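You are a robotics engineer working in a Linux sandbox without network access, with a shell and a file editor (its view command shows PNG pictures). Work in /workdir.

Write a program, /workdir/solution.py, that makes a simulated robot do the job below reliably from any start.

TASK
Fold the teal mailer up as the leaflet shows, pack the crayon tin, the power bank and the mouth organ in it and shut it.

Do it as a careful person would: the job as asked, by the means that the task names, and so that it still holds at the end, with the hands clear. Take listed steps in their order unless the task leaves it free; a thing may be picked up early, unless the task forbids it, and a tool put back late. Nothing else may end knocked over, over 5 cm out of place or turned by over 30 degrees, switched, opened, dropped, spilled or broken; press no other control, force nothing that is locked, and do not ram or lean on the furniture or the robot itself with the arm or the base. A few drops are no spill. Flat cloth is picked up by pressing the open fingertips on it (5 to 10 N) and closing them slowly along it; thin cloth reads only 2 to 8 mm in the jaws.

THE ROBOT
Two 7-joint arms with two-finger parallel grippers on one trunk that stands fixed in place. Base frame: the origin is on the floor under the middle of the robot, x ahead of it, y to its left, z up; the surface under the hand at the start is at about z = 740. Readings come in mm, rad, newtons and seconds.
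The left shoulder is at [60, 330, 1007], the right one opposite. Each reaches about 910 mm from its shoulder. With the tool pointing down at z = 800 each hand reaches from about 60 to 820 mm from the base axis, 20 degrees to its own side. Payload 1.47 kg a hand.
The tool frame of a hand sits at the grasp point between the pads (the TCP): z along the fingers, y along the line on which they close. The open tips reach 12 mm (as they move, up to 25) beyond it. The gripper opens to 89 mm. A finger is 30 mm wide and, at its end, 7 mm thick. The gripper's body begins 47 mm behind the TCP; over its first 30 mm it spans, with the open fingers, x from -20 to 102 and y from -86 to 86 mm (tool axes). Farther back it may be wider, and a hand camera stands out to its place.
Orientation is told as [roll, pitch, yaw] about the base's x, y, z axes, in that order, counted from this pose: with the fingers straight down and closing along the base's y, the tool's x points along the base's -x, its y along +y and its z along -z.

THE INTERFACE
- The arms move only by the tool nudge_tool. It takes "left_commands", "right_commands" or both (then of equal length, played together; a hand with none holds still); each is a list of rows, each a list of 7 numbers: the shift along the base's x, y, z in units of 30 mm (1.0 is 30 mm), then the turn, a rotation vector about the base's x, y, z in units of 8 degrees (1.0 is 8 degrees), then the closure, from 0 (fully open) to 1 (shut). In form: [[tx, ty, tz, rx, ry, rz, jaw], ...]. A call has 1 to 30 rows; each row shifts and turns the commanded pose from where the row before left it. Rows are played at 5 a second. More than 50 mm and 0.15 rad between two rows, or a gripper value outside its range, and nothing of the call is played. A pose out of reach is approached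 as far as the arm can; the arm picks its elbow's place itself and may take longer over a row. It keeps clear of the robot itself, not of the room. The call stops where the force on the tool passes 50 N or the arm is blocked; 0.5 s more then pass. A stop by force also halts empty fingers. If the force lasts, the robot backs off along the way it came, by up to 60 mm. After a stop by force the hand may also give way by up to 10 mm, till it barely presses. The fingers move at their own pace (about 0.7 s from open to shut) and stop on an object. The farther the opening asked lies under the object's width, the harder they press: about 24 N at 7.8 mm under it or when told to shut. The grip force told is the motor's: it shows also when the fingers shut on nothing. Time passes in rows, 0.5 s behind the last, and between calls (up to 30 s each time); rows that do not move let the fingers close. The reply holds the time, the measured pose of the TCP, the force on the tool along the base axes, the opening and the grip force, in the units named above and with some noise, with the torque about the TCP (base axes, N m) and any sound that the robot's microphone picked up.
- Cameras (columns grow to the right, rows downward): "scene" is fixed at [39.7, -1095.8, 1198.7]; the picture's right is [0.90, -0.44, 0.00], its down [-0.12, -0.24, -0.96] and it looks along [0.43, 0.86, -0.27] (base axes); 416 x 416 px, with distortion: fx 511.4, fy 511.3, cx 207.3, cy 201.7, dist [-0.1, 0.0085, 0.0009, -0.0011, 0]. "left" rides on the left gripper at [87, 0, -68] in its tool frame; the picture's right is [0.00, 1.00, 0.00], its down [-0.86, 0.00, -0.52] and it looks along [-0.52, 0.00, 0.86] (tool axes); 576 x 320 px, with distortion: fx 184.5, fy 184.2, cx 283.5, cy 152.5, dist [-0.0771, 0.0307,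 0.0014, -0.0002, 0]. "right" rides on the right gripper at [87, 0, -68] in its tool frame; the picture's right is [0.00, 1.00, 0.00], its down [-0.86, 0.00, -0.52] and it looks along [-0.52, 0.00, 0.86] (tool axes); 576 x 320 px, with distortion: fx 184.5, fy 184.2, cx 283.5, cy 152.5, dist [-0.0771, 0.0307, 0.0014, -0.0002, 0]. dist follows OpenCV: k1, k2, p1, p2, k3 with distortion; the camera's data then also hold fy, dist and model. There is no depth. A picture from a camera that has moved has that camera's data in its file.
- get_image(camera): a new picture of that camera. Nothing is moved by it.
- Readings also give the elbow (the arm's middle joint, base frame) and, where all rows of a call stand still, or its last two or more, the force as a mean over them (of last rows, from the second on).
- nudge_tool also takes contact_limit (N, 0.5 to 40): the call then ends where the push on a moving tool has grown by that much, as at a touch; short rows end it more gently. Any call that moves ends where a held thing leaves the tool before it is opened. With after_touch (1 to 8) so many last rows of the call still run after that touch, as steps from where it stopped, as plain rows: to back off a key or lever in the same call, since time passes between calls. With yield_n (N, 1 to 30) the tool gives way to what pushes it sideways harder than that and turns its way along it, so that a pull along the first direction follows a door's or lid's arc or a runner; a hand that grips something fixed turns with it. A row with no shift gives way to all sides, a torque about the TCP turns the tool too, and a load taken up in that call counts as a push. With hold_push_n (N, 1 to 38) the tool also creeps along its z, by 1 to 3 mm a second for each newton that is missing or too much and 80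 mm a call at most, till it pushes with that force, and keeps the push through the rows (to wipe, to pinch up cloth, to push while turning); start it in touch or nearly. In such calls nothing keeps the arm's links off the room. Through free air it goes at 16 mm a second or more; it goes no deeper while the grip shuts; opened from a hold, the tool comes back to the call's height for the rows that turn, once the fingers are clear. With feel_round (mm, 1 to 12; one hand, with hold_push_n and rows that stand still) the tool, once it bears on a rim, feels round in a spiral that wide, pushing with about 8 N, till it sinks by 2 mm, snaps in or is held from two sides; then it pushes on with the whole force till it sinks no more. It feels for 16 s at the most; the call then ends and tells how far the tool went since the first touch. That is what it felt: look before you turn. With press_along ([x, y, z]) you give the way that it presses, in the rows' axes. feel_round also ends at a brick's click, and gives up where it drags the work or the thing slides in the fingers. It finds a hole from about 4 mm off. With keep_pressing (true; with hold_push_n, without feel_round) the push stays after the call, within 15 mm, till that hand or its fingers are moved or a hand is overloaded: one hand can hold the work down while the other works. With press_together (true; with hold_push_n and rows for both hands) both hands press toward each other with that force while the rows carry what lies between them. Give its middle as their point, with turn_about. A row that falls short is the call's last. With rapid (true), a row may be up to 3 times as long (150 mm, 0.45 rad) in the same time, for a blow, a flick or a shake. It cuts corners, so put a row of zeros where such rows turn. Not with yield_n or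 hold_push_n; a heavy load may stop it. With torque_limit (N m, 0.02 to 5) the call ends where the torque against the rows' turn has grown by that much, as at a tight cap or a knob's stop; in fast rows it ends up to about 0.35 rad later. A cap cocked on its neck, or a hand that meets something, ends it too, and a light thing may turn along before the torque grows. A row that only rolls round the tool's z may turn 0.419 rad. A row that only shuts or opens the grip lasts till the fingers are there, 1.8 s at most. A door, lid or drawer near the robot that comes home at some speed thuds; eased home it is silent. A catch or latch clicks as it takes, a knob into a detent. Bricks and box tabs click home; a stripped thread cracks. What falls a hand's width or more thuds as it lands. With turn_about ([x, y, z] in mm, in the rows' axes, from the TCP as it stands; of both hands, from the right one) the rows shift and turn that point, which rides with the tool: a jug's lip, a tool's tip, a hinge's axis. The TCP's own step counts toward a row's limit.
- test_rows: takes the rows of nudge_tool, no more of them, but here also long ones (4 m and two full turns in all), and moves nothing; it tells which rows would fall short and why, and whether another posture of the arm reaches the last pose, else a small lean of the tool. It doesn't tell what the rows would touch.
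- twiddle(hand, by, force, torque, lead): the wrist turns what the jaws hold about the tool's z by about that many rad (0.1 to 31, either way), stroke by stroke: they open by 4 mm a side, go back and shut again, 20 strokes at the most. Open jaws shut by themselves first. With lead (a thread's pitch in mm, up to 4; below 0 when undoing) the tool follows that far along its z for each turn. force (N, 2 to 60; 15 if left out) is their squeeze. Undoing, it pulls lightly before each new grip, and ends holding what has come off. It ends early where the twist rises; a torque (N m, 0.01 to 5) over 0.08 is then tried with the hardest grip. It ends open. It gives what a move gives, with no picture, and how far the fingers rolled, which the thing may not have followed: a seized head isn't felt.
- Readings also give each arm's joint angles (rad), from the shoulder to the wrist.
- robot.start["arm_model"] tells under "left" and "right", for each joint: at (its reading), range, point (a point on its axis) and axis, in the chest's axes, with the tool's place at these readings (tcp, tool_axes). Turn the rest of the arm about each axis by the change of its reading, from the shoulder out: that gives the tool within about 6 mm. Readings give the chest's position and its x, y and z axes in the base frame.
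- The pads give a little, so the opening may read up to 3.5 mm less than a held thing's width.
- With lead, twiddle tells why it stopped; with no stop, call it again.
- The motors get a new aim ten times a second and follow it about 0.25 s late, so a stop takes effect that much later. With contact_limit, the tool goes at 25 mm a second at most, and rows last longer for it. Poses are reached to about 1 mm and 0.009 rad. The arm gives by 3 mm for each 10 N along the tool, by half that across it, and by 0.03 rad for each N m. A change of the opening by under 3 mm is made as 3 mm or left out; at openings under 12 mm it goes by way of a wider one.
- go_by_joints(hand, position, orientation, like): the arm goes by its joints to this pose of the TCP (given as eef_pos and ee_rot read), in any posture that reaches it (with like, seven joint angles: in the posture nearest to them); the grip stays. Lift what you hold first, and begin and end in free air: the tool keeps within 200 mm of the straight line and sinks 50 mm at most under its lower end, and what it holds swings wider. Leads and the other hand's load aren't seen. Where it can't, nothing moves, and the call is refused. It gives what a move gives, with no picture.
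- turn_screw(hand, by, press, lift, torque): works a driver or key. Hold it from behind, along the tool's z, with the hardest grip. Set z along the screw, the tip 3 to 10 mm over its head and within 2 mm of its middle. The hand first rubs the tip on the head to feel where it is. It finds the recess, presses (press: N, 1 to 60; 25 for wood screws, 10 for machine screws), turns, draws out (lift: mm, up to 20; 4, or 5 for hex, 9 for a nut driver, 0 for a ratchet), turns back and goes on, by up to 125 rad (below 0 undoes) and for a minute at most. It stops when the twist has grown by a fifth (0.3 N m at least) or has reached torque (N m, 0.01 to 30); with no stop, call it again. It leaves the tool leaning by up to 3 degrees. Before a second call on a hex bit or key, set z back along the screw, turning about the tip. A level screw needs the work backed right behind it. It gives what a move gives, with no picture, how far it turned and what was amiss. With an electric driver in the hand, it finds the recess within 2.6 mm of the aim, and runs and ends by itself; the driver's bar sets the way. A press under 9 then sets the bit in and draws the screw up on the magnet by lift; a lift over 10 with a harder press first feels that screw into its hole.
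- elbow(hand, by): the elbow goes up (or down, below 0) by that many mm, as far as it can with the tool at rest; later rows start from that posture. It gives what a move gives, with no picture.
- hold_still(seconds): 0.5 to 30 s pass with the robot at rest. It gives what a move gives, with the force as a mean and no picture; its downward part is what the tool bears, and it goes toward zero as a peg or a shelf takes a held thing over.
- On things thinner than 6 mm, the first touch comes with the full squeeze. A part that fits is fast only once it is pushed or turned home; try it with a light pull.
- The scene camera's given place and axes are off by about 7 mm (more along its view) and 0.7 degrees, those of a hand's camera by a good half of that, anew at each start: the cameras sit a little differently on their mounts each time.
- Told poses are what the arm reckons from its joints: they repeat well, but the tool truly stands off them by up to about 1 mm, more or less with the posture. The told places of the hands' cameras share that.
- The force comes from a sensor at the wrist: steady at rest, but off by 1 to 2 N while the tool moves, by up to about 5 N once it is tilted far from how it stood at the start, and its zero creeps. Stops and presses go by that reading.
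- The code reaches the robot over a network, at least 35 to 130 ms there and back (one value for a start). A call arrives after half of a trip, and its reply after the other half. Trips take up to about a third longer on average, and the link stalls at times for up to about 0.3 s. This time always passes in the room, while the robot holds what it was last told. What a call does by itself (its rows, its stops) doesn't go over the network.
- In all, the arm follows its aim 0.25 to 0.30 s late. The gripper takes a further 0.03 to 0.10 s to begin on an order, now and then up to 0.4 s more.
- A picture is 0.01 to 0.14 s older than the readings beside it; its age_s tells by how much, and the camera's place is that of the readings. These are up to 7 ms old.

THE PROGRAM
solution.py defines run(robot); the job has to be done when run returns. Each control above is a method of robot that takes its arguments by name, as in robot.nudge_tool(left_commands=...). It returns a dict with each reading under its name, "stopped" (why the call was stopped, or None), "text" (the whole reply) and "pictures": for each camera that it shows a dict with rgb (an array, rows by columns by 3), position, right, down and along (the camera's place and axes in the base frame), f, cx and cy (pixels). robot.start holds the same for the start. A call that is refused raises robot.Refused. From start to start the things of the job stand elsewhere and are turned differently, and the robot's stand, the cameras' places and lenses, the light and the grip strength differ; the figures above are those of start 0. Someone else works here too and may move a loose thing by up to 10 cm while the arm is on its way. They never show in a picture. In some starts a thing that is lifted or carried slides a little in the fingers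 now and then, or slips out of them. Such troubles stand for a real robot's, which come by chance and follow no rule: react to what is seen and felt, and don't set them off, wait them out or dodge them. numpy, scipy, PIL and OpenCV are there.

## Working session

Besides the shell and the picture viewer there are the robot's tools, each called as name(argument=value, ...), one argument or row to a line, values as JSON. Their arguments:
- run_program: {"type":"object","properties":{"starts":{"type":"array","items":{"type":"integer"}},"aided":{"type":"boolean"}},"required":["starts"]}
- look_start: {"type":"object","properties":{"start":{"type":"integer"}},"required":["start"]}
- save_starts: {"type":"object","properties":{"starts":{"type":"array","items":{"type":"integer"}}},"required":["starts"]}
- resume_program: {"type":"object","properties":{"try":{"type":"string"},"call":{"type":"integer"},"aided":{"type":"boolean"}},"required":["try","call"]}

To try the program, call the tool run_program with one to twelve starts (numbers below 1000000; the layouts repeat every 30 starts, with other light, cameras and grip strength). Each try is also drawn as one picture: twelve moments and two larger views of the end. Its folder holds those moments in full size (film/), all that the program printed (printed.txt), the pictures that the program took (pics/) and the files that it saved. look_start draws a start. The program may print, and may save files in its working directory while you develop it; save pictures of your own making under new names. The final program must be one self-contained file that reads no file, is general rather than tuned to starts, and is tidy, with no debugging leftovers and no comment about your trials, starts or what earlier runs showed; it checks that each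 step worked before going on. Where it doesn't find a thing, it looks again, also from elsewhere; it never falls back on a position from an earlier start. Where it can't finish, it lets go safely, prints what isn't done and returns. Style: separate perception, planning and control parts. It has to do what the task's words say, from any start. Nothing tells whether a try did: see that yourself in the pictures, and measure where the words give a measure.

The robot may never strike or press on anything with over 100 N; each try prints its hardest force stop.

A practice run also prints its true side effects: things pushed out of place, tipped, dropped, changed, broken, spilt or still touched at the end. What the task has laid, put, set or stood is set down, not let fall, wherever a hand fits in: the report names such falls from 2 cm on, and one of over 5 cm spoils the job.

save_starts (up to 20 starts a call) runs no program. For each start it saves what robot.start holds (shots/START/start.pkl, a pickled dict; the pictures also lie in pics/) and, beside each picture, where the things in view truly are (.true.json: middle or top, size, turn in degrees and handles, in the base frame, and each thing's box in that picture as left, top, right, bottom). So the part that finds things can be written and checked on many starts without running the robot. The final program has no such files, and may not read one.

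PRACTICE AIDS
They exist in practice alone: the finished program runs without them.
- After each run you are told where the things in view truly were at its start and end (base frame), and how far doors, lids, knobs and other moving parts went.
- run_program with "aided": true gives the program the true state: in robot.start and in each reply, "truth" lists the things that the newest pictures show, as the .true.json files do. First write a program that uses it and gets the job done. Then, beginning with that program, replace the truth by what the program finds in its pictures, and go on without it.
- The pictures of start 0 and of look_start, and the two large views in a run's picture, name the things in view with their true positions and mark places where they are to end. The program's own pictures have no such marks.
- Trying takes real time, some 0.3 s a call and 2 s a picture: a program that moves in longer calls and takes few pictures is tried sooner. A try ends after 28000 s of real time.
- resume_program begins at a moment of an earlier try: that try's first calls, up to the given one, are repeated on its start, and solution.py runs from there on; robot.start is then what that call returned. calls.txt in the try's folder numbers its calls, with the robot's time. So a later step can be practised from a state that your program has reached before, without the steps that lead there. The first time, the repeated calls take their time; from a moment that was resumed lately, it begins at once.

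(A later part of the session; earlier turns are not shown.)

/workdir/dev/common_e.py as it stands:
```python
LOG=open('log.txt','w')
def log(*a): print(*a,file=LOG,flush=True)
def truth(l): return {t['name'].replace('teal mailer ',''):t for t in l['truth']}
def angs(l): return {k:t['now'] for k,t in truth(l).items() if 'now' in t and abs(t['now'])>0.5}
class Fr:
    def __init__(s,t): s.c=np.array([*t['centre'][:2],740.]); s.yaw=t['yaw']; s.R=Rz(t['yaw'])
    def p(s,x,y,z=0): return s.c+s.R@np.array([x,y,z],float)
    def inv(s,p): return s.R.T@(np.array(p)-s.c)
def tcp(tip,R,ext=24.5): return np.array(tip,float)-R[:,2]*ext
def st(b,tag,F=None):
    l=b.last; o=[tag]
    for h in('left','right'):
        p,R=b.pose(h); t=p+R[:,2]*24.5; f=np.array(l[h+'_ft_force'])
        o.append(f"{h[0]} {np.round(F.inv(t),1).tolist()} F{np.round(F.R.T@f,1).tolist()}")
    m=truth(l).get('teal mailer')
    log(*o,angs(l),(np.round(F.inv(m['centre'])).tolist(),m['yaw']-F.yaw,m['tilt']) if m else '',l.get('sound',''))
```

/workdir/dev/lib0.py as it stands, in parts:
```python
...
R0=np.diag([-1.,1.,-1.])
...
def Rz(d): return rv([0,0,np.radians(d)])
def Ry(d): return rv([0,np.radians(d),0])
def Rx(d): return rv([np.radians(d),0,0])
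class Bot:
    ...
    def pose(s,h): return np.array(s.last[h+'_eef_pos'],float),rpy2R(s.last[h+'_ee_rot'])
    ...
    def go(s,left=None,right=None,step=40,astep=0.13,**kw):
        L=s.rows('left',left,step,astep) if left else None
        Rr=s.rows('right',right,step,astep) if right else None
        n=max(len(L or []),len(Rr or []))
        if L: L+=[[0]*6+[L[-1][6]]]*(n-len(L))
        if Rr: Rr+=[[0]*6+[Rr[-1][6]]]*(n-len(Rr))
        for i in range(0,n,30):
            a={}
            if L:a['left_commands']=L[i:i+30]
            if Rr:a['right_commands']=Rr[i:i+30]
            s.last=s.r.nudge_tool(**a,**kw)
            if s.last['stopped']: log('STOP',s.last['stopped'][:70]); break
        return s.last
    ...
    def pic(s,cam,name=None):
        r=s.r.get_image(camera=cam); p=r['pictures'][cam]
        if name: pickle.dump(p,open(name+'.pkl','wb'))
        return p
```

run_program(
  starts=[3],
  aided=true,
)

```text
start 3: the program ran to its end; ended at 36 s after 27 calls; force stops 0; side effects: lost mailer is still touched; picture: runs/008_start3/film.png
truly, at the start (base frame, mm): teal mailer middle [634.0, 69.0, 741.0], turned 13.0 degrees; crayon tin middle [682.0, -239.0, 748.0], turned -38.0 degrees; teal mailer inside top [633.0, 73.0, 743.0], turned 13.0 degrees; power bank middle [510.0, -274.0, 748.0], turned 24.0 degrees; mouth organ middle [666.0, 435.0, 749.0], turned -123.0 degrees; teal mailer left lid wing middle [491.0, 217.0, 741.0], turned to 0.0 degrees (shut 90.0, open 0.0); teal mailer left front ear middle [542.0, -42.0, 741.0], turned to -0.0 degrees (shut 90.0, open 0.0); teal mailer left inner wall middle [442.0, 24.0, 741.0], turned to 0.0 degrees (shut 90.0, open 0.0); teal mailer left back ear middle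 [502.0, 128.0, 741.0], turned to 0.0 degrees (shut 90.0, open 0.0); teal mailer left wall top middle [476.0, 32.0, 741.0], turned to 0.0 degrees (shut 90.0, open 0.0); teal mailer left outer wall middle [511.0, 41.0, 741.0], turned to -0.0 degrees (shut 90.0, open 0.0); teal mailer lid middle [594.0, 241.0, 741.0], turned to -0.0 degrees (shut 90.0, open 0.0); teal mailer tuck flap middle [575.0, 323.0, 741.0], turned to -0.0 degrees (shut 90.0, open 0.0); teal mailer back wall middle [614.0, 156.0, 741.0], turned to -0.0 degrees (shut 90.0, open 0.0); teal mailer front wall middle [654.0, -17.0, 741.0], turned to 0.0 degrees (shut 90.0, open 0.0); teal mailer right lid wing middle [697.0, 265.0, 741.0], turned to 0.0 degrees (shut 90.0, open 0.0)
truly, at the end (base frame, mm): teal mailer middle [638.0, 72.0, 741.0], turned 14.0 degrees; crayon tin middle [682.0, -239.0, 748.0], turned -38.0 degrees; teal mailer inside top [637.0, 76.0, 743.0], turned 14.0 degrees; power bank middle [510.0, -274.0, 748.0], turned 24.0 degrees; mouth organ middle [666.0, 435.0, 749.0], turned -123.0 degrees; teal mailer back wall middle [617.0, 159.0, 742.0], turned to 0.0 degrees (shut 90.0, open 0.0); teal mailer front wall middle [659.0, -14.0, 742.0], turned to 0.0 degrees (shut 90.0, open 0.0); teal mailer left front ear middle [547.0, -40.0, 742.0], turned to 0.0 degrees (shut 90.0, open 0.0); teal mailer left back ear middle [506.0, 130.0, 742.0], turned to 0.0 degrees (shut 90.0, open 0.0); teal mailer left outer wall middle [515.0, 43.0, 742.0], turned to 0.0 degrees (shut 90.0, open 0.0); teal mailer lid middle [597.0, 244.0, 742.0], turned to -0.0 degrees (shut 90.0, open 0.0); teal mailer right back ear middle [729.0, 184.0, 742.0], turned to 0.0 degrees (shut 90.0, open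 0.0); teal mailer right front ear middle [770.0, 14.0, 742.0], turned to 0.0 degrees (shut 90.0, open 0.0); teal mailer left wall top middle [481.0, 34.0, 742.0], turned to -0.0 degrees (shut 90.0, open 0.0); teal mailer left lid wing middle [493.0, 219.0, 742.0], turned to 0.0 degrees (shut 90.0, open 0.0); teal mailer right outer wall middle [760.0, 102.0, 742.0], turned to 0.0 degrees (shut 90.0, open 0.0)
truly, parts that move: teal mailer left lid wing turns from 90 (shut) to 0 (open) degrees: 0 at the start, 0 to 0 on the way, 0 at the end; teal mailer left front ear turns from 90 (shut) to 0 (open) degrees: -0 at the start, -0 to -0 on the way, 0 at the end; teal mailer left inner wall turns from 90 (shut) to 0 (open) degrees: 0 at the start, 0 to 0 on the way, 0 at the end; teal mailer left back ear turns from 90 (shut) to 0 (open) degrees: 0 at the start, 0 to 0 on the way, 0 at the end; teal mailer left wall top turns from 90 (shut) to 0 (open) degrees: 0 at the start, 0 to 0 on the way, -0 at the end; teal mailer left outer wall turns from 90 (shut) to 0 (open) degrees: -0 at the start, -0 to -0 on the way, 0 at the end; teal mailer lid turns from 90 (shut) to 0 (open) degrees: -0 at the start, -0 to -0 on the way, -0 at the end; teal mailer tuck flap turns from 90 (shut) to 0 (open) degrees: -0 at the start, -0 to -0 on the way, -0 at the end
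```

```bash
cd /workdir; ./lg
```

```text
above l [-20.5, 39.4, 12.5] F[-0.4, -0.2, 0.3] r [-20.2, -85.3, 0.2] F[-0.1, 0.0, -0.5] {} ([0.0, 0.0, 1.0], 0.0, 0) 
79.9
STOP stopped in row 4 (right hand): the force on the tool changed by as muc
rtouch l [-20.8, 39.7, 12.3] F[-0.3, -0.4, 0.1] r [-20.4, -84.9, -5.7] F[0.1, -0.4, 0.3] {} ([0.0, 0.0, 1.0], 0.0, 0) 
lpress l [-19.5, 38.7, 2.9] F[-7.0, 4.4, 19.3] r [-20.7, -84.9, -5.4] F[0.1, -0.6, -0.1] {} ([1.0, -0.0, 1.0], 0.0, 0) 
rel(0, 0, 0.4) l [-19.4, 38.7, 2.9] F[-6.8, 4.2, 19.2] r [-20.7, -84.9, -5.3] F[-0.1, -0.7, -0.4] {} ([1.0, -0.0, 1.0], 0.0, 0) 
rel(0, 7, 0) l [-19.4, 38.7, 2.9] F[-6.7, 4.1, 19.0] r [-20.4, -79.0, -3.7] F[-1.2, -1.9, 2.9] {} ([1.0, -1.0, 1.0], 0.0, 0) 
rel(0, 2, 0) l [-19.3, 38.7, 2.9] F[-6.7, 4.0, 19.0] r [-19.7, -77.2, -3.5] F[-0.6, -2.4, 3.1] {} ([1.0, -1.0, 1.0], 0.0, 0) 
rel(0, 2, 0) l [-19.3, 38.7, 2.9] F[-6.6, 4.1, 19.0] r [-19.7, -74.7, -3.4] F[0.4, -1.6, 2.0] {} ([1.0, -1.0, 1.0], 0.0, 0) 
rel(0, 0.5, 3) l [-19.3, 38.7, 2.9] F[-6.6, 4.2, 19.1] r [-21.1, -73.8, -2.0] F[-0.1, -0.3, -0.1] {} ([1.0, -1.0, 1.0], 0.0, 0) 
rel(0, 0.5, 3) l [-19.3, 38.7, 2.9] F[-6.6, 4.1, 19.0] r [-20.8, -72.8, 1.0] F[-0.1, -0.1, 0.1] {} ([1.0, -1.0, 1.0], 0.0, 0) 
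rel(0, 0.5, 3) l [-19.2, 38.5, 2.9] F[-6.6, 4.1, 19.0] r [-20.6, -72.4, 3.9] F[0.0, -0.8, -0.3] {} ([1.0, -1.0, 1.0], 0.0, 0) 
rel(0, 0.5, 3) l [-19.2, 38.5, 2.9] F[-6.6, 4.1, 19.0] r [-20.5, -71.9, 6.5] F[-0.1, -0.4, -0.2] {} ([2.0, -1.0, 1.0], 0.0, 0) 
rel(0, 4, 3) l [-19.2, 38.5, 2.9] F[-6.4, 3.7, 18.9] r [-19.9, -68.2, 10.0] F[-0.1, -0.4, -0.1] {} ([2.0, -1.0, 1.0], 0.0, 0) 
rel(0, 4, 3) l [-19.1, 38.5, 2.9] F[-6.3, 3.9, 19.0] r [-21.1, -63.9, 13.1] F[-0.2, -0.4, -0.5] {} ([2.0, -1.0, 1.0], 0.0, 0) 
rel(0, 4, 3) l [-19.1, 38.5, 2.9] F[-6.4, 3.9, 19.0] r [-20.4, -59.8, 16.2] F[-0.1, -0.2, -0.6] {} ([2.0, -1.0, 1.0], 0.0, 0) 
rel(0, 4, 3) l [-19.1, 38.5, 2.9] F[-6.2, 3.8, 18.8] r [-19.9, -56.0, 19.1] F[0.1, -0.5, -0.1] {} ([2.0, -1.0, 1.0], 0.0, 0) 
rel(0, 10, 0) l [-19.1, 38.5, 2.9] F[-5.3, 3.8, 19.0] r [-20.3, -46.4, 18.6] F[-0.2, -0.4, -0.5] {} ([2.0, -1.0, 1.0], 0.0, 0) 
rel(0, 10, 0) l [-19.0, 38.4, 2.9] F[-5.4, 3.8, 18.9] r [-20.2, -36.7, 19.0] F[-0.4, -1.9, 0.3] {} ([2.0, -1.0, 1.0], 0.0, 0) 
rel(0, 10, 0) l [-18.7, 38.8, 3.0] F[-5.7, 5.3, 18.7] r [-18.9, -32.9, 19.9] F[-2.0, -10.3, 2.2] {} ([2.0, -0.0, 1.0], 0.0, 0) 
rel(0, 10, 0) l [-16.3, 41.7, 2.9] F[-5.5, 10.1, 20.3] r [-16.2, -27.8, 20.7] F[-1.9, -14.9, 3.0] {} ([5.0, 2.0, 1.0], 1.0, 0) 
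rel(0, -10, 0) l [-16.2, 41.7, 2.9] F[-5.7, 8.2, 21.3] r [-17.9, -30.5, 20.9] F[1.3, -5.8, 1.3] {} ([5.0, 2.0, 1.0], 1.0, 0) 
rel(0, -10, 0) l [-16.3, 41.6, 2.8] F[-4.4, 7.3, 20.9] r [-20.2, -36.6, 18.8] F[0.3, -0.1, -0.3] {} ([5.0, 2.0, 1.0], 1.0, 0) 
rel(0, -10, 0) l [-16.2, 41.5, 2.8] F[-4.4, 7.3, 20.8] r [-20.4, -46.0, 18.3] F[0.1, -0.4, -0.3] {} ([5.0, 2.0, 1.0], 1.0, 0) 
rel(0, -10, 0) l [-16.2, 41.5, 2.8] F[-4.3, 7.1, 20.6] r [-20.9, -55.9, 18.9] F[0.1, -0.0, -0.4] {} ([5.0, 2.0, 1.0], 1.0, 0) 
rel(0, -10, 0) l [-16.2, 41.4, 2.8] F[-4.2, 6.9, 20.7] r [-20.4, -66.0, 18.8] F[-0.7, 0.5, -0.1] {} ([5.0, 2.0, 1.0], 1.0, 0) 
```

```bash
cd /workdir; cat > dev/e4.py <<'E'
def run(robot):
    b=Bot(robot)
    P=np.array([520,-300,740.])
    b.go(right=[(tcp(P+[0,0,60],R0),R0,1.0)])
    for ax,a in [(0,0),(1,3),(1,8),(1,15),(1,25),(1,40),(0,0),(0,3),(0,8),(0,15),(0,25),(0,35),(0,45),(0,55),(0,62)]:
        R=(Ry(a) if ax else Rx(a))@R0
        b.go(right=[(tcp(P+[0,0,25],R),R),(tcp(P+[0,0,4+15*np.sin(np.radians(a))],R),R)])
        b.go(right=[(tcp(P+[0,0,-5],R),R)],step=2,contact_limit=2)
        b.last=robot.nudge_tool(right_commands=[[0,0,-0.5/30,0,0,0,1]]+[[0]*6+[1]]*2)
        p,R=b.pose('right'); d=R.T@np.array([0,0,-1.])
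        f=np.array(b.last['right_ft_force'])
        log(ax,a,'dir',np.round(d,3),'h',round(p[2]-740,2),'F',f, 'M',b.last['right_moment'])
        b.go(right=[(tcp(P+[0,0,25],R),R)])
E
sed -i "s/log('STOP',s.last\['stopped'\]\[:70\]); break/(kw.get('contact_limit') or log('STOP',s.last['stopped'][:70])); break/" dev/lib0.py
cat dev/lib0.py dev/common_e.py dev/e4.py > solution.py
```

```text
(no output)
```

run_program(
  starts=[12],
)

```text
start 12: the program ran to its end; ended at 74 s after 61 calls; force stops 0; side effects: none; picture: runs/009_start12/film.png
truly, at the start (base frame, mm): teal mailer middle [516.0, -5.0, 741.0], turned -75.0 degrees; crayon tin middle [766.0, -210.0, 748.0], turned -77.0 degrees; teal mailer inside top [520.0, -4.0, 743.0], turned -75.0 degrees; power bank middle [523.0, -434.0, 748.0], turned 74.0 degrees; mouth organ middle [598.0, 261.0, 749.0], turned -108.0 degrees; teal mailer right inner wall middle [567.0, -195.0, 741.0], turned to 0.0 degrees (shut 90.0, open 0.0); teal mailer right wall top middle [558.0, -161.0, 741.0], turned to 0.0 degrees (shut 90.0, open 0.0); teal mailer left outer wall middle [483.0, 117.0, 741.0], turned to -0.0 degrees (shut 90.0, open 0.0); teal mailer left wall top middle [474.0, 151.0, 741.0], turned to 0.0 degrees (shut 90.0, open 0.0); teal mailer left front ear middle [401.0, 83.0, 741.0], turned to -0.0 degrees (shut 90.0, open 0.0); teal mailer right outer wall middle [548.0, -127.0, 741.0], turned to -0.0 degrees (shut 90.0, open 0.0); teal mailer left inner wall middle [465.0, 185.0, 741.0], turned to 0.0 degrees (shut 90.0, open 0.0); teal mailer right front ear middle [461.0, -139.0, 741.0], turned to -0.0 degrees (shut 90.0, open 0.0); teal mailer left back ear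 middle [571.0, 129.0, 741.0], turned to 0.0 degrees (shut 90.0, open 0.0); teal mailer right back ear middle [630.0, -93.0, 741.0], turned to 0.0 degrees (shut 90.0, open 0.0); teal mailer front wall middle [430.0, -28.0, 741.0], turned to 0.0 degrees (shut 90.0, open 0.0)
truly, at the end (base frame, mm): teal mailer middle [516.0, -5.0, 741.0], turned -75.0 degrees; crayon tin middle [766.0, -210.0, 748.0], turned -77.0 degrees; teal mailer inside top [520.0, -4.0, 743.0], turned -75.0 degrees; power bank middle [523.0, -440.0, 748.0], turned 75.0 degrees; mouth organ middle [598.0, 261.0, 749.0], turned -108.0 degrees; teal mailer right inner wall middle [567.0, -195.0, 741.0], turned to 0.0 degrees (shut 90.0, open 0.0); teal mailer right wall top middle [558.0, -161.0, 741.0], turned to 0.0 degrees (shut 90.0, open 0.0); teal mailer right front ear middle [461.0, -139.0, 741.0], turned to -0.0 degrees (shut 90.0, open 0.0); teal mailer right outer wall middle [548.0, -127.0, 741.0], turned to -0.0 degrees (shut 90.0, open 0.0); teal mailer right back ear middle [630.0, -93.0, 741.0], turned to 0.0 degrees (shut 90.0, open 0.0); teal mailer left outer wall middle [483.0, 117.0, 741.0], turned to -0.0 degrees (shut 90.0, open 0.0); teal mailer left wall top middle [474.0, 151.0, 741.0], turned to 0.0 degrees (shut 90.0, open 0.0); teal mailer left front ear middle [401.0, 83.0, 741.0], turned to -0.0 degrees (shut 90.0, open 0.0); teal mailer left inner wall middle [465.0, 185.0, 741.0], turned to 0.0 degrees (shut 90.0, open 0.0); teal mailer front wall middle [430.0, -28.0, 741.0], turned to 0.0 degrees (shut 90.0, open 0.0); teal mailer left back ear middle [571.0, 129.0, 741.0], turned to 0.0 degrees (shut 90.0, open 0.0)
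truly, parts that move: teal mailer right inner wall turns from 90 (shut) to 0 (open) degrees: 0 at the start, 0 to 0 on the way, 0 at the end; teal mailer right wall top turns from 90 (shut) to 0 (open) degrees: 0 at the start, 0 to 0 on the way, 0 at the end; teal mailer left outer wall turns from 90 (shut) to 0 (open) degrees: -0 at the start, -0 to -0 on the way, -0 at the end; teal mailer left wall top turns from 90 (shut) to 0 (open) degrees: 0 at the start, 0 to 0 on the way, 0 at the end; teal mailer left front ear turns from 90 (shut) to 0 (open) degrees: -0 at the start, -0 to -0 on the way, -0 at the end; teal mailer right outer wall turns from 90 (shut) to 0 (open) degrees: -0 at the start, -0 to -0 on the way, -0 at the end; teal mailer left inner wall turns from 90 (shut) to 0 (open) degrees: 0 at the start, 0 to 0 on the way, 0 at the end; teal mailer right front ear turns from 90 (shut) to 0 (open) degrees: -0 at the start, -0 to -0 on the way, -0 at the end
```

```bash
cd /workdir; ./lg
```

```text
0 0 dir [-0.    -0.005  1.   ] h 24.4 F [-0.3  0.   0.3] M [0.0, -0.06, 0.0]
1 3 dir [-0.052  0.     0.999] h 25.3 F [-0.1 -0.2  0.5] M [0.04, -0.02, 0.01]
1 8 dir [-0.14   0.002  0.99 ] h 26.5 F [ 0.  -0.1  0.4] M [0.02, 0.0, 0.0]
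1 15 dir [-0.252  0.     0.968] h 27.8 F [-0.1  0.   0.3] M [0.01, -0.02, -0.01]
1 25 dir [-0.424  0.003  0.906] h 28.7 F [0.1 0.  0.1] M [0.0, 0.01, -0.01]
1 40 dir [-0.641  0.     0.767] h 28.8 F [0.  0.  0.2] M [-0.02, 0.0, 0.01]
0 0 dir [-0.002 -0.005  1.   ] h 24.5 F [-0.1 -0.2  0.3] M [0.03, -0.01, 0.0]
0 3 dir [ 0.005 -0.049  0.999] h 24.8 F [ 0.  -0.5  0.2] M [0.03, 0.02, 0.0]
0 8 dir [-0.004 -0.143  0.99 ] h 25.0 F [-0.2  0.   0.3] M [-0.02, -0.03, -0.01]
0 15 dir [ 0.003 -0.255  0.967] h 24.8 F [-1.5 -0.8  2.6] M [-0.02, 0.06, 0.01]
0 25 dir [ 0.    -0.429  0.903] h 24.1 F [-0.3  0.3  0.5] M [-0.05, -0.01, 0.0]
0 35 dir [-0.002 -0.572  0.82 ] h 22.8 F [-0.1 -0.1  0.3] M [0.0, 0.0, -0.01]
0 45 dir [ 0.    -0.706  0.708] h 20.9 F [-0.2  0.   0.1] M [0.0, -0.01, 0.0]
0 55 dir [ 0.002 -0.819  0.574] h 26.7 F [-0.6 -0.5  0.8] M [-0.05, -0.01, -0.06]
0 62 dir [-0.    -0.881  0.473] h 34.5 F [0.6 0.5 3.2] M [-0.19, 0.01, 0.03]
```

```bash
cd /workdir
cat > dev/e3.py <<'E'
def run(robot):
    b=Bot(robot); F=Fr(truth(robot.start)['teal mailer'])
    B=Rz(F.yaw+90)
    RL=B@R0; RR=B@R0
    b.go(left=[(tcp(F.p(-50,0,60),RL),RL,0.3),(tcp(F.p(-50,0,8),RL),RL)],right=[(tcp(F.p(85,-130,60),RR),RR,1.0),(tcp(F.p(85,-143,8),RR),RR)]); st(b,'above',F)
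    b.pic('scene')
    b.last=robot.nudge_tool(left_commands=[[0]*6+[.3]]*6,hold_push_n=25,keep_pressing=True); st(b,'lpress',F)
    def rel(pts,**kw):
        rows=[[*map(float,F.R@np.array(d,float)/30),0,0,0,1] for d in pts]
        b.last=robot.nudge_tool(right_commands=rows+([] if kw else [[0]*6+[1]]*2),**kw); st(b,f'rel{np.round(np.sum(pts,0),1)}',F)
    for tilt,pre in [(0,2),(0,4),(-3,3),(2,3)]:
        log('== tilt',tilt,'pre',pre)
        RR=B@Ry(-tilt)@R0
        b.go(right=[(tcp(F.p(85,-143,20),RR),RR),(tcp(F.p(85,-143,4),RR),RR)])
        b.go(right=[(tcp(F.p(85,-143,-5),RR),RR)],step=2,contact_limit=2); st(b,'rtouch',F)
        rel([(0,0,0.2)])
        rel([(0,1.5,0)]*12,contact_limit=1.5)
        rel([(0,pre,0)])
        th=np.radians([0,4,9,15,22,30]); L=64.5
        rel(np.diff(np.c_[th*0,L*(1-np.cos(th)),L*np.sin(th)],axis=0))
        if angs(b.last).get('front wall',0)>15: break
    else: return
    def to(x,y,z,n=1):
        p,R=b.pose('right'); d=np.array([x,y,z])-F.inv(p+R[:,2]*24.5); rel([d/n]*n)
    for y in (-110,-130,-100,-90,-120,-80,-70,-80,-90,-100,-120): to(85,y,25,3)
    b.pic('scene'); b.pic('left')
E
cat dev/lib0.py dev/common_e.py dev/e3.py > solution.py
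```

```text
(no output)
```

run_program(
  starts=[12],
  aided=true,
)

```text
start 12: the program ran to its end; ended at 37 s after 27 calls; force stops 0; side effects: lost mailer is still touched; picture: runs/010_start12/film.png
truly, at the start (base frame, mm): teal mailer middle [516.0, -5.0, 741.0], turned -75.0 degrees; crayon tin middle [766.0, -210.0, 748.0], turned -77.0 degrees; teal mailer inside top [520.0, -4.0, 743.0], turned -75.0 degrees; power bank middle [523.0, -434.0, 748.0], turned 74.0 degrees; mouth organ middle [598.0, 261.0, 749.0], turned -108.0 degrees; teal mailer right inner wall middle [567.0, -195.0, 741.0], turned to 0.0 degrees (shut 90.0, open 0.0); teal mailer right wall top middle [558.0, -161.0, 741.0], turned to 0.0 degrees (shut 90.0, open 0.0); teal mailer left outer wall middle [483.0, 117.0, 741.0], turned to -0.0 degrees (shut 90.0, open 0.0); teal mailer left wall top middle [474.0, 151.0, 741.0], turned to 0.0 degrees (shut 90.0, open 0.0); teal mailer left front ear middle [401.0, 83.0, 741.0], turned to -0.0 degrees (shut 90.0, open 0.0); teal mailer right outer wall middle [548.0, -127.0, 741.0], turned to -0.0 degrees (shut 90.0, open 0.0); teal mailer left inner wall middle [465.0, 185.0, 741.0], turned to 0.0 degrees (shut 90.0, open 0.0); teal mailer right front ear middle [461.0, -139.0, 741.0], turned to -0.0 degrees (shut 90.0, open 0.0); teal mailer left back ear middle [571.0, 129.0, 741.0], turned to 0.0 degrees (shut 90.0, open 0.0); teal mailer right back ear middle [630.0, -93.0, 741.0], turned to 0.0 degrees (shut 90.0, open 0.0); teal mailer front wall middle [430.0, -28.0, 741.0], turned to 0.0 degrees (shut 90.0, open 0.0)
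truly, at the end (base frame, mm): teal mailer middle [517.0, -6.0, 741.0], turned -75.0 degrees; crayon tin middle [766.0, -210.0, 748.0], turned -77.0 degrees; teal mailer inside top [521.0, -5.0, 743.0], turned -75.0 degrees; power bank middle [523.0, -434.0, 748.0], turned 74.0 degrees; mouth organ middle [598.0, 261.0, 749.0], turned -108.0 degrees; teal mailer right front ear middle [462.0, -140.0, 742.0], turned to 0.0 degrees (shut 90.0, open 0.0); teal mailer left outer wall middle [484.0, 116.0, 742.0], turned to 0.0 degrees (shut 90.0, open 0.0); teal mailer front wall middle [431.0, -29.0, 742.0], turned to 0.0 degrees (shut 90.0, open 0.0); teal mailer back wall middle [603.0, 17.0, 741.0], turned to 0.0 degrees (shut 90.0, open 0.0); teal mailer left back ear middle [572.0, 128.0, 742.0], turned to 0.0 degrees (shut 90.0, open 0.0); teal mailer left front ear middle [403.0, 83.0, 742.0], turned to 0.0 degrees (shut 90.0, open 0.0); teal mailer left wall top middle [475.0, 151.0, 742.0], turned to -0.0 degrees (shut 90.0, open 0.0); teal mailer right outer wall middle [550.0, -127.0, 741.0], turned to -0.0 degrees (shut 90.0, open 0.0); teal mailer left inner wall middle [466.0, 185.0, 742.0], turned to -0.0 degrees (shut 90.0, open 0.0); teal mailer right wall top middle [559.0, -162.0, 741.0], turned to 0.0 degrees (shut 90.0, open 0.0); teal mailer right inner wall middle [568.0, -196.0, 742.0], turned to -0.0 degrees (shut 90.0, open 0.0)
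truly, parts that move: teal mailer right inner wall turns from 90 (shut) to 0 (open) degrees: 0 at the start, 0 to 0 on the way, -0 at the end; teal mailer right wall top turns from 90 (shut) to 0 (open) degrees: 0 at the start, 0 to 0 on the way, 0 at the end; teal mailer left outer wall turns from 90 (shut) to 0 (open) degrees: -0 at the start, -0 to -0 on the way, 0 at the end; teal mailer left wall top turns from 90 (shut) to 0 (open) degrees: 0 at the start, 0 to 0 on the way, -0 at the end; teal mailer left front ear turns from 90 (shut) to 0 (open) degrees: -0 at the start, -0 to -0 on the way, 0 at the end; teal mailer right outer wall turns from 90 (shut) to 0 (open) degrees: -0 at the start, -0 to -0 on the way, -0 at the end; teal mailer left inner wall turns from 90 (shut) to 0 (open) degrees: 0 at the start, 0 to 0 on the way, -0 at the end; teal mailer right front ear turns from 90 (shut) to 0 (open) degrees: -0 at the start, -0 to -0 on the way, 0 at the end
```

```bash
cd /workdir; ./lg
```

```text
above l [-50.0, -0.4, 7.9] F[-0.4, 0.4, 0.1] r [85.2, -143.1, 7.4] F[0.1, -0.1, 0.1] {} ([0.0, 0.0, 1.0], 0.0, 0) 
lpress l [-47.3, 0.4, -2.8] F[-5.7, -7.3, 25.2] r [85.0, -143.5, 8.5] F[0.1, 0.1, 0.1] {} ([1.0, -0.0, 1.0], 0.0, 0) 
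== tilt 0 pre 2
rtouch l [-47.3, 0.4, -2.8] F[-5.7, -7.3, 25.1] r [85.2, -143.7, 0.0] F[-0.2, -0.3, 0.3] {} ([1.0, -0.0, 1.0], 0.0, 0) 
rel[0.  0.  0.2] l [-47.3, 0.4, -2.8] F[-5.7, -7.2, 25.0] r [85.2, -143.6, 0.1] F[-0.1, -0.2, 0.2] {} ([1.0, 1.0, 1.0], 0.0, 0) 
rel[ 0. 18.  0.] l [-47.3, 0.5, -2.8] F[-5.7, -7.2, 25.1] r [84.7, -139.5, 0.4] F[0.0, -0.3, 0.0] {} ([1.0, 1.0, 1.0], 0.0, 0) 
rel[0 2 0] l [-47.3, 0.5, -2.8] F[-5.5, -7.1, 25.0] r [85.2, -138.0, 0.1] F[0.5, -0.5, 1.2] {} ([1.0, 1.0, 1.0], 0.0, 0) 
rel[ 0.   8.6 32.2] l [-47.3, 0.5, -2.8] F[-5.7, -7.2, 25.0] r [85.0, -128.9, 32.3] F[0.1, -0.1, -0.2] {} ([1.0, 1.0, 1.0], 0.0, 0) 
== tilt 0 pre 4
rtouch l [-47.2, 0.6, -2.8] F[-5.6, -7.3, 25.3] r [84.3, -143.4, -0.1] F[-0.1, -0.2, 0.1] {} ([1.0, 1.0, 1.0], 0.0, 0) 
rel[0.  0.  0.2] l [-47.2, 0.6, -2.8] F[-5.7, -7.3, 25.3] r [84.3, -143.4, 0.0] F[-0.1, -0.1, 0.3] {} ([1.0, 1.0, 1.0], 0.0, 0) 
rel[ 0. 18.  0.] l [-47.2, 0.6, -2.8] F[-5.7, -7.5, 25.3] r [85.0, -140.6, 0.2] F[-0.1, -0.2, 0.0] {} ([1.0, 1.0, 1.0], 0.0, 0) 
rel[0 4 0] l [-47.1, 0.7, -2.8] F[-5.7, -7.4, 25.4] r [85.1, -136.4, 0.3] F[0.1, -0.0, 0.1] {} ([1.0, 1.0, 1.0], 0.0, 0) 
rel[ 0.   8.6 32.2] l [-47.1, 0.7, -2.8] F[-5.6, -7.1, 25.3] r [85.1, -127.3, 32.7] F[-0.1, -0.2, 0.1] {} ([1.0, 1.0, 1.0], 0.0, 0) 
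== tilt -3 pre 3
rtouch l [-47.1, 0.8, -2.8] F[-5.6, -7.0, 25.2] r [84.7, -143.7, 0.8] F[-0.1, -0.1, 0.0] {} ([1.0, 1.0, 1.0], 0.0, 0) 
rel[0.  0.  0.2] l [-47.1, 0.8, -2.8] F[-5.6, -7.1, 25.2] r [84.7, -143.6, 1.0] F[0.0, 0.0, -0.1] {} ([1.0, 1.0, 1.0], 0.0, 0) 
rel[ 0. 18.  0.] l [-47.1, 0.8, -2.8] F[-5.7, -7.5, 25.5] r [84.9, -140.7, 1.0] F[0.2, -0.1, 0.0] {} ([1.0, 1.0, 1.0], 0.0, 0) 
rel[0 3 0] l [-47.1, 0.8, -2.8] F[-5.7, -7.4, 25.3] r [84.7, -137.6, 1.1] F[-0.0, -0.4, 0.1] {} ([1.0, 1.0, 1.0], 0.0, 0) 
rel[ 0.   8.6 32.2] l [-47.1, 0.9, -2.8] F[-5.6, -7.3, 25.3] r [85.1, -129.6, 33.1] F[-0.1, -0.3, 0.0] {} ([1.0, 1.0, 1.0], 0.0, 0) 
== tilt 2 pre 3
rtouch l [-47.1, 0.9, -2.8] F[-5.2, -7.2, 25.1] r [85.2, -142.8, 0.5] F[-0.0, -0.1, 0.0] {} ([1.0, 1.0, 1.0], 0.0, 0) 
rel[0.  0.  0.2] l [-47.1, 1.0, -2.7] F[-5.3, -7.0, 25.1] r [85.2, -142.8, 0.6] F[-0.1, 0.1, 0.0] {} ([1.0, 1.0, 1.0], 0.0, 0) 
rel[ 0. 18.  0.] l [-47.1, 1.0, -2.7] F[-5.4, -6.8, 25.0] r [84.6, -140.7, 0.7] F[0.0, -0.2, 0.0] {} ([1.0, 1.0, 1.0], 0.0, 0) 
rel[0 3 0] l [-47.1, 1.0, -2.7] F[-5.2, -6.9, 25.0] r [84.6, -137.4, 0.6] F[0.0, -0.3, 0.0] {} ([1.0, 1.0, 1.0], 0.0, 0) 
rel[ 0.   8.6 32.2] l [-47.1, 1.0, -2.7] F[-5.2, -6.8, 24.8] r [84.6, -129.3, 32.5] F[0.4, -0.2, -0.3] {} ([1.0, 1.0, 1.0], 0.0, 0) 
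```

```bash
cd /workdir; python3 - <<'E'
s=open('dev/e3.py').read()
s=s.replace("""        rel([(0,1.5,0)]*12,contact_limit=1.5)
        rel([(0,pre,0)])
""","""        rel([(0,6.5,0)])
        for i in range(8):
            if (F.R.T@b.last['right_ft_force'])[1]<-pre: break
            rel([(0,1.2,0)])
""").replace("[(0,2),(0,4),(-3,3),(2,3)]","[(0,2),(0,3.5),(-3,3),(2,3)]")
open('dev/e3.py','w').write(s)
s=open('dev/common_e.py').read()
s=s.replace("for h in('left','right'):\n        p,R=b.pose(h); t","for h in hs:\n        p,R=b.pose(h); t").replace("def st(b,tag,F=None):","def st(b,tag,F=None,hs=('right',)):")
open('dev/common_e.py','w').write(s)
E
cat dev/lib0.py dev/common_e.py dev/e3.py > solution.py
```

```text
(no output)
```

run_program(
  starts=[12],
  aided=true,
)

```text
start 12: the program ran to its end; ended at 53 s after 41 calls; force stops 0; side effects: lost mailer is still touched; picture: runs/011_start12/film.png
truly, at the start (base frame, mm): teal mailer middle [516.0, -5.0, 741.0], turned -75.0 degrees; crayon tin middle [766.0, -210.0, 748.0], turned -77.0 degrees; teal mailer inside top [520.0, -4.0, 743.0], turned -75.0 degrees; power bank middle [523.0, -434.0, 748.0], turned 74.0 degrees; mouth organ middle [598.0, 261.0, 749.0], turned -108.0 degrees; teal mailer right inner wall middle [567.0, -195.0, 741.0], turned to 0.0 degrees (shut 90.0, open 0.0); teal mailer right wall top middle [558.0, -161.0, 741.0], turned to 0.0 degrees (shut 90.0, open 0.0); teal mailer left outer wall middle [483.0, 117.0, 741.0], turned to -0.0 degrees (shut 90.0, open 0.0); teal mailer left wall top middle [474.0, 151.0, 741.0], turned to 0.0 degrees (shut 90.0, open 0.0); teal mailer left front ear middle [401.0, 83.0, 741.0], turned to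 -0.0 degrees (shut 90.0, open 0.0); teal mailer right outer wall middle [548.0, -127.0, 741.0], turned to -0.0 degrees (shut 90.0, open 0.0); teal mailer left inner wall middle [465.0, 185.0, 741.0], turned to 0.0 degrees (shut 90.0, open 0.0); teal mailer right front ear middle [461.0, -139.0, 741.0], turned to -0.0 degrees (shut 90.0, open 0.0); teal mailer left back ear middle [571.0, 129.0, 741.0], turned to 0.0 degrees (shut 90.0, open 0.0); teal mailer right back ear middle [630.0, -93.0, 741.0], turned to 0.0 degrees (shut 90.0, open 0.0); teal mailer front wall middle [430.0, -28.0, 741.0], turned to 0.0 degrees (shut 90.0, open 0.0)
truly, at the end (base frame, mm): teal mailer middle [521.0, -6.0, 741.0], turned -74.0 degrees; crayon tin middle [766.0, -210.0, 748.0], turned -77.0 degrees; teal mailer inside top [524.0, -5.0, 743.0], turned -74.0 degrees; power bank middle [523.0, -434.0, 748.0], turned 74.0 degrees; mouth organ middle [598.0, 261.0, 749.0], turned -108.0 degrees; teal mailer right front ear middle [468.0, -141.0, 742.0], turned to 0.0 degrees (shut 90.0, open 0.0); teal mailer left outer wall middle [486.0, 115.0, 742.0], turned to 0.0 degrees (shut 90.0, open 0.0); teal mailer front wall middle [435.0, -31.0, 742.0], turned to 0.2 degrees (shut 90.0, open 0.0); teal mailer back wall middle [606.0, 18.0, 741.0], turned to 0.0 degrees (shut 90.0, open 0.0); teal mailer left front ear middle [404.0, 80.0, 742.0], turned to 0.0 degrees (shut 90.0, open 0.0); teal mailer left back ear middle [573.0, 128.0, 742.0], turned to 0.0 degrees (shut 90.0, open 0.0); teal mailer left wall top middle [476.0, 149.0, 742.0], turned to -0.0 degrees (shut 90.0, open 0.0); teal mailer right outer wall middle [556.0, -127.0, 742.0], turned to 0.0 degrees (shut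 90.0, open 0.0); teal mailer left inner wall middle [466.0, 183.0, 742.0], turned to -0.0 degrees (shut 90.0, open 0.0); teal mailer right wall top middle [566.0, -162.0, 742.0], turned to -0.0 degrees (shut 90.0, open 0.0); teal mailer right inner wall middle [575.0, -196.0, 742.0], turned to -0.0 degrees (shut 90.0, open 0.0)
truly, parts that move: teal mailer right inner wall turns from 90 (shut) to 0 (open) degrees: 0 at the start, 0 to 0 on the way, -0 at the end; teal mailer right wall top turns from 90 (shut) to 0 (open) degrees: 0 at the start, 0 to 0 on the way, -0 at the end; teal mailer left outer wall turns from 90 (shut) to 0 (open) degrees: -0 at the start, -0 to -0 on the way, 0 at the end; teal mailer left wall top turns from 90 (shut) to 0 (open) degrees: 0 at the start, 0 to 0 on the way, -0 at the end; teal mailer left front ear turns from 90 (shut) to 0 (open) degrees: -0 at the start, -0 to -0 on the way, 0 at the end; teal mailer right outer wall turns from 90 (shut) to 0 (open) degrees: -0 at the start, -0 to -0 on the way, 0 at the end; teal mailer left inner wall turns from 90 (shut) to 0 (open) degrees: 0 at the start, 0 to 0 on the way, -0 at the end; teal mailer right front ear turns from 90 (shut) to 0 (open) degrees: -0 at the start, -0 to -0 on the way, 0 at the end
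```

```bash
cd /workdir; ./lg
```

```text
above r [85.4, -143.3, 7.9] F[0.2, -0.1, 0.0] {} ([0.0, 0.0, 1.0], 0.0, 0) 
lpress r [84.7, -143.7, 8.0] F[0.2, 0.0, 0.0] {} ([1.0, 1.0, 1.0], 0.0, 0) 
== tilt 0 pre 2
rtouch r [86.2, -143.4, -0.1] F[0.0, 0.0, 0.0] {} ([1.0, 1.0, 1.0], 0.0, 0) 
rel[0.  0.  0.2] r [86.3, -143.2, 0.1] F[-0.1, -0.1, -0.1] {} ([1.0, 1.0, 1.0], 0.0, 0) 
rel[0.  6.5 0. ] r [85.7, -136.7, 0.4] F[-0.1, -0.3, 0.0] {} ([1.0, 1.0, 1.0], 0.0, 0) 
rel[0.  1.2 0. ] r [85.2, -135.2, 0.4] F[0.4, -1.1, 0.0] {} ([1.0, 1.0, 1.0], 0.0, 0) 
rel[0.  1.2 0. ] r [85.4, -134.8, 0.4] F[-0.1, -1.7, -0.2] {} ([1.0, 1.0, 1.0], 0.0, 0) 
rel[0.  1.2 0. ] r [85.8, -133.6, 0.0] F[0.2, -3.6, 1.6] {} ([1.0, 2.0, 1.0], 0.0, 0) 
rel[ 0.   8.6 32.2] r [85.2, -124.1, 32.5] F[-0.0, -0.1, -0.3] {'front wall': 1.0} ([1.0, 2.0, 1.0], 0.0, 0) 
== tilt 0 pre 3.5
rtouch r [85.1, -143.0, 0.0] F[-0.3, -0.0, 0.0] {'front wall': 1.0} ([1.0, 2.0, 1.0], 0.0, 0) 
rel[0.  0.  0.2] r [85.1, -142.9, 0.2] F[-0.1, -0.1, 0.1] {'front wall': 1.0} ([1.0, 2.0, 1.0], 0.0, 0) 
rel[0.  6.5 0. ] r [84.9, -136.2, 0.0] F[0.1, -0.7, 0.7] {'front wall': 1.0} ([1.0, 2.0, 1.0], 0.0, 0) 
rel[0.  1.2 0. ] r [84.6, -135.5, 0.1] F[-0.0, -0.1, -0.1] {'front wall': 1.0} ([1.0, 2.0, 1.0], 0.0, 0) 
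rel[0.  1.2 0. ] r [85.0, -133.4, 0.4] F[0.2, -0.7, 0.0] {'front wall': 0.9} ([1.0, 2.0, 1.0], 0.0, 0) 
rel[0.  1.2 0. ] r [85.1, -133.3, 0.0] F[-0.7, -2.9, 1.4] {} ([1.0, 2.0, 1.0], 0.0, 0) 
rel[0.  1.2 0. ] r [85.3, -132.9, -0.1] F[0.1, -3.6, 0.9] {} ([2.0, 3.0, 1.0], 1.0, 0) 
rel[ 0.   8.6 32.2] r [84.8, -122.8, 32.4] F[0.0, -0.2, -0.2] {'front wall': 0.7} ([2.0, 3.0, 1.0], 1.0, 0) 
== tilt -3 pre 3
rtouch r [84.8, -143.5, 0.6] F[-0.2, 0.1, 0.1] {'front wall': 0.7} ([2.0, 3.0, 1.0], 1.0, 0) 
rel[0.  0.  0.2] r [85.6, -142.7, 1.1] F[-0.1, -0.2, 0.1] {'front wall': 0.7} ([2.0, 3.0, 1.0], 1.0, 0) 
rel[0.  6.5 0. ] r [85.7, -136.6, 0.9] F[0.0, -0.3, 0.0] {'front wall': 0.7} ([2.0, 3.0, 1.0], 1.0, 0) 
rel[0.  1.2 0. ] r [85.5, -135.2, 0.8] F[-0.1, -0.2, -0.1] {'front wall': 0.7} ([2.0, 3.0, 1.0], 1.0, 0) 
rel[0.  1.2 0. ] r [85.6, -134.1, 0.8] F[0.1, -0.2, 0.1] {'front wall': 0.7} ([2.0, 3.0, 1.0], 1.0, 0) 
rel[0.  1.2 0. ] r [85.8, -132.8, 0.8] F[0.1, -1.1, 0.9] {'front wall': 0.7} ([2.0, 3.0, 1.0], 1.0, 0) 
rel[0.  1.2 0. ] r [85.6, -132.7, 0.8] F[0.8, -2.3, 0.2] {'front wall': 0.7} ([2.0, 3.0, 1.0], 1.0, 0) 
rel[0.  1.2 0. ] r [85.7, -132.5, 0.8] F[0.9, -4.2, 0.9] {'front wall': 0.6} ([2.0, 3.0, 1.0], 1.0, 0) 
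rel[ 0.   8.6 32.2] r [85.7, -121.5, 32.9] F[-0.1, -0.2, -0.1] {} ([2.0, 4.0, 1.0], 1.0, 0) 
== tilt 2 pre 3
rtouch r [84.6, -143.2, 0.5] F[0.0, 0.0, 0.1] {} ([2.0, 4.0, 1.0], 1.0, 0) 
rel[0.  0.  0.2] r [84.6, -143.2, 0.6] F[0.0, -0.2, -0.1] {} ([2.0, 4.0, 1.0], 1.0, 0) 
rel[0.  6.5 0. ] r [84.6, -136.7, 0.9] F[0.1, -0.4, 0.1] {} ([2.0, 4.0, 1.0], 1.0, 0) 
rel[0.  1.2 0. ] r [84.5, -135.1, 0.8] F[0.2, -0.1, 0.0] {} ([2.0, 4.0, 1.0], 1.0, 0) 
rel[0.  1.2 0. ] r [85.0, -134.3, 0.8] F[0.1, -0.2, -0.2] {} ([2.0, 4.0, 1.0], 1.0, 0) 
rel[0.  1.2 0. ] r [85.1, -132.8, 0.8] F[0.1, -0.1, 0.0] {} ([2.0, 4.0, 1.0], 1.0, 0) 
rel[0.  1.2 0. ] r [84.4, -131.5, 0.4] F[0.4, -0.8, 0.7] {} ([2.0, 4.0, 1.0], 1.0, 0) 
rel[0.  1.2 0. ] r [84.7, -131.3, 0.5] F[-1.0, -2.8, 0.0] {} ([2.0, 4.0, 1.0], 1.0, 0) 
rel[0.  1.2 0. ] r [84.8, -130.7, 0.3] F[-0.2, -4.3, 0.4] {} ([2.0, 4.0, 1.0], 1.0, 0) 
rel[ 0.   8.6 32.2] r [85.1, -120.4, 32.7] F[-0.1, -0.5, 0.0] {} ([2.0, 5.0, 1.0], 1.0, 0) 
```

```bash
cd /workdir; cat > dev/e5.py <<'E'
def run(robot):
    b=Bot(robot); F=Fr(truth(robot.start)['teal mailer'])
    B=Rz(F.yaw+90)
    RL=B@R0
    b.go(left=[(tcp(F.p(-20,40,60),RL),RL,0.0),(tcp(F.p(-20,40,0),RL),RL)],right=[([420,-250,900],R0,1.0)]); st(b,'above',F)
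    b.pic('scene')
    b.last=robot.nudge_tool(left_commands=[[0]*6+[0]]*6,hold_push_n=8); st(b,'lpress',F,('left',))
    b.last=robot.nudge_tool(left_commands=[[-11/30,0,0,0,0,-1.5/8,0]]*10,hold_push_n=8); st(b,'drag',F,('left',))
    F=Fr(truth(b.last)['teal mailer']); log(F.c,F.yaw)
    B=Rz(F.yaw+90); RL=B@Rx(-25)@R0; RR=B@Ry(-35)@R0
    p,R=b.pose('left')
    b.go(left=[(p+[0,0,30],R),(tcp(F.p(-70,20,40),RL),RL,1.0),(tcp(F.p(-70,20,12),RL),RL)])
    b.last=robot.nudge_tool(left_commands=[[0]*6+[1]]*6,hold_push_n=20,keep_pressing=True,press_along=[0,0,-1]); st(b,'lpress',F,('left',))
    X=60
    def corner(y,z): return F.p(X,y,z)-RR@np.array([-15.7,0,24.5])
    def go(*pts,tag=''):
        b.go(right=[(corner(*p),RR) for p in pts]+[(None,None)]*2,step=8); st(b,f'{tag}{np.round(pts[-1],1)}',F)
    def arc(a,r=52): a=np.radians(a); return (-56.5-r*np.cos(a)-1.5*np.sin(a),1.5+r*np.sin(a)-1.5*np.cos(a))
    b.go(right=[(corner(-140,60),RR),(corner(-135,-6),RR)]); b.pic('scene')
    go((-108,-6))
    for a in (2,5,10,20): go(arc(a))
    go(arc(-4),tag='release')
    for a in (10,20,30,45): go(arc(a))
    go(arc(30),arc(15),arc(0),tag='release')
    for a in (30,45,60,75,90): go(arc(a))
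    go(*[arc(a) for a in (75,60,45,30,15)],tag='release')
    b.last=robot.hold_still(seconds=10); st(b,'wait',F)
    go(*[arc(a) for a in (30,45,60,75,90)])
    for a in (105,120,135): go(arc(a))
    go(*[arc(a) for a in (120,105,90,75,60,45,30)],tag='release')
    b.last=robot.hold_still(seconds=10); st(b,'wait',F)
    b.pic('scene'); b.pic('left')
E
cat dev/lib0.py dev/common_e.py dev/e5.py > solution.py
```

```text
(no output)
```

run_program(
  starts=[12],
  aided=true,
)

```text
start 12: the program ran to its end; ended at 71 s after 34 calls; force stops 0; side effects: lost mailer is still touched; picture: runs/012_start12/film.png
truly, at the start (base frame, mm): teal mailer middle [516.0, -5.0, 741.0], turned -75.0 degrees; crayon tin middle [766.0, -210.0, 748.0], turned -77.0 degrees; teal mailer inside top [520.0, -4.0, 743.0], turned -75.0 degrees; power bank middle [523.0, -434.0, 748.0], turned 74.0 degrees; mouth organ middle [598.0, 261.0, 749.0], turned -108.0 degrees; teal mailer right inner wall middle [567.0, -195.0, 741.0], turned to 0.0 degrees (shut 90.0, open 0.0); teal mailer right wall top middle [558.0, -161.0, 741.0], turned to 0.0 degrees (shut 90.0, open 0.0); teal mailer left outer wall middle [483.0, 117.0, 741.0], turned to -0.0 degrees (shut 90.0, open 0.0); teal mailer left wall top middle [474.0, 151.0, 741.0], turned to 0.0 degrees (shut 90.0, open 0.0); teal mailer left front ear middle [401.0, 83.0, 741.0], turned to -0.0 degrees (shut 90.0, open 0.0); teal mailer right outer wall middle [548.0, -127.0, 741.0], turned to -0.0 degrees (shut 90.0, open 0.0); teal mailer left inner wall middle [465.0, 185.0, 741.0], turned to 0.0 degrees (shut 90.0, open 0.0); teal mailer right front ear middle [461.0, -139.0, 741.0], turned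 to -0.0 degrees (shut 90.0, open 0.0); teal mailer left back ear middle [571.0, 129.0, 741.0], turned to 0.0 degrees (shut 90.0, open 0.0); teal mailer right back ear middle [630.0, -93.0, 741.0], turned to 0.0 degrees (shut 90.0, open 0.0); teal mailer front wall middle [430.0, -28.0, 741.0], turned to 0.0 degrees (shut 90.0, open 0.0)
truly, at the end (base frame, mm): teal mailer middle [436.0, -9.0, 741.0], turned -81.0 degrees; crayon tin middle [766.0, -210.0, 748.0], turned -77.0 degrees; teal mailer inside top [440.0, -8.0, 743.0], turned -81.0 degrees; power bank middle [523.0, -434.0, 748.0], turned 74.0 degrees; mouth organ middle [598.0, 261.0, 749.0], turned -108.0 degrees; teal mailer front wall middle [366.0, -20.0, 771.0], turned to 64.9 degrees (shut 90.0, open 0.0); teal mailer left outer wall middle [416.0, 115.0, 742.0], turned to 0.0 degrees (shut 90.0, open 0.0); teal mailer back wall middle [524.0, 5.0, 741.0], turned to 0.0 degrees (shut 90.0, open 0.0); teal mailer right front ear middle [385.0, -133.0, 770.0], turned to 0.0 degrees (shut 90.0, open 0.0); teal mailer left back ear middle [504.0, 118.0, 742.0], turned to 0.0 degrees (shut 90.0, open 0.0); teal mailer left front ear middle [349.0, 94.0, 770.0], turned to 0.0 degrees (shut 90.0, open 0.0); teal mailer left wall top middle [410.0, 151.0, 742.0], turned to -0.0 degrees (shut 90.0, open 0.0); teal mailer left inner wall middle [405.0, 186.0, 742.0], turned to -0.0 degrees (shut 90.0, open 0.0); teal mailer right outer wall middle [455.0, -133.0, 741.0], turned to 0.0 degrees (shut 90.0, open 0.0); teal mailer lid middle [610.0, 19.0, 741.0], turned to -0.0 degrees (shut 90.0, open 0.0); teal mailer right back ear middle [540.0, -109.0, 742.0], turned to 0.0 degrees (shut 90.0, open 0.0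)
truly, parts that move: teal mailer right inner wall turns from 90 (shut) to 0 (open) degrees: 0 at the start, 0 to 0 on the way, 0 at the end; teal mailer right wall top turns from 90 (shut) to 0 (open) degrees: 0 at the start, 0 to 0 on the way, -0 at the end; teal mailer left outer wall turns from 90 (shut) to 0 (open) degrees: -0 at the start, -0 to -0 on the way, 0 at the end; teal mailer left wall top turns from 90 (shut) to 0 (open) degrees: 0 at the start, 0 to 0 on the way, -0 at the end; teal mailer left front ear turns from 90 (shut) to 0 (open) degrees: -0 at the start, -0 to -0 on the way, 0 at the end; teal mailer right outer wall turns from 90 (shut) to 0 (open) degrees: -0 at the start, -0 to -0 on the way, 0 at the end; teal mailer left inner wall turns from 90 (shut) to 0 (open) degrees: 0 at the start, 0 to 0 on the way, -0 at the end; teal mailer right front ear turns from 90 (shut) to 0 (open) degrees: -0 at the start, -0 to -0 on the way, 0 at the end
```

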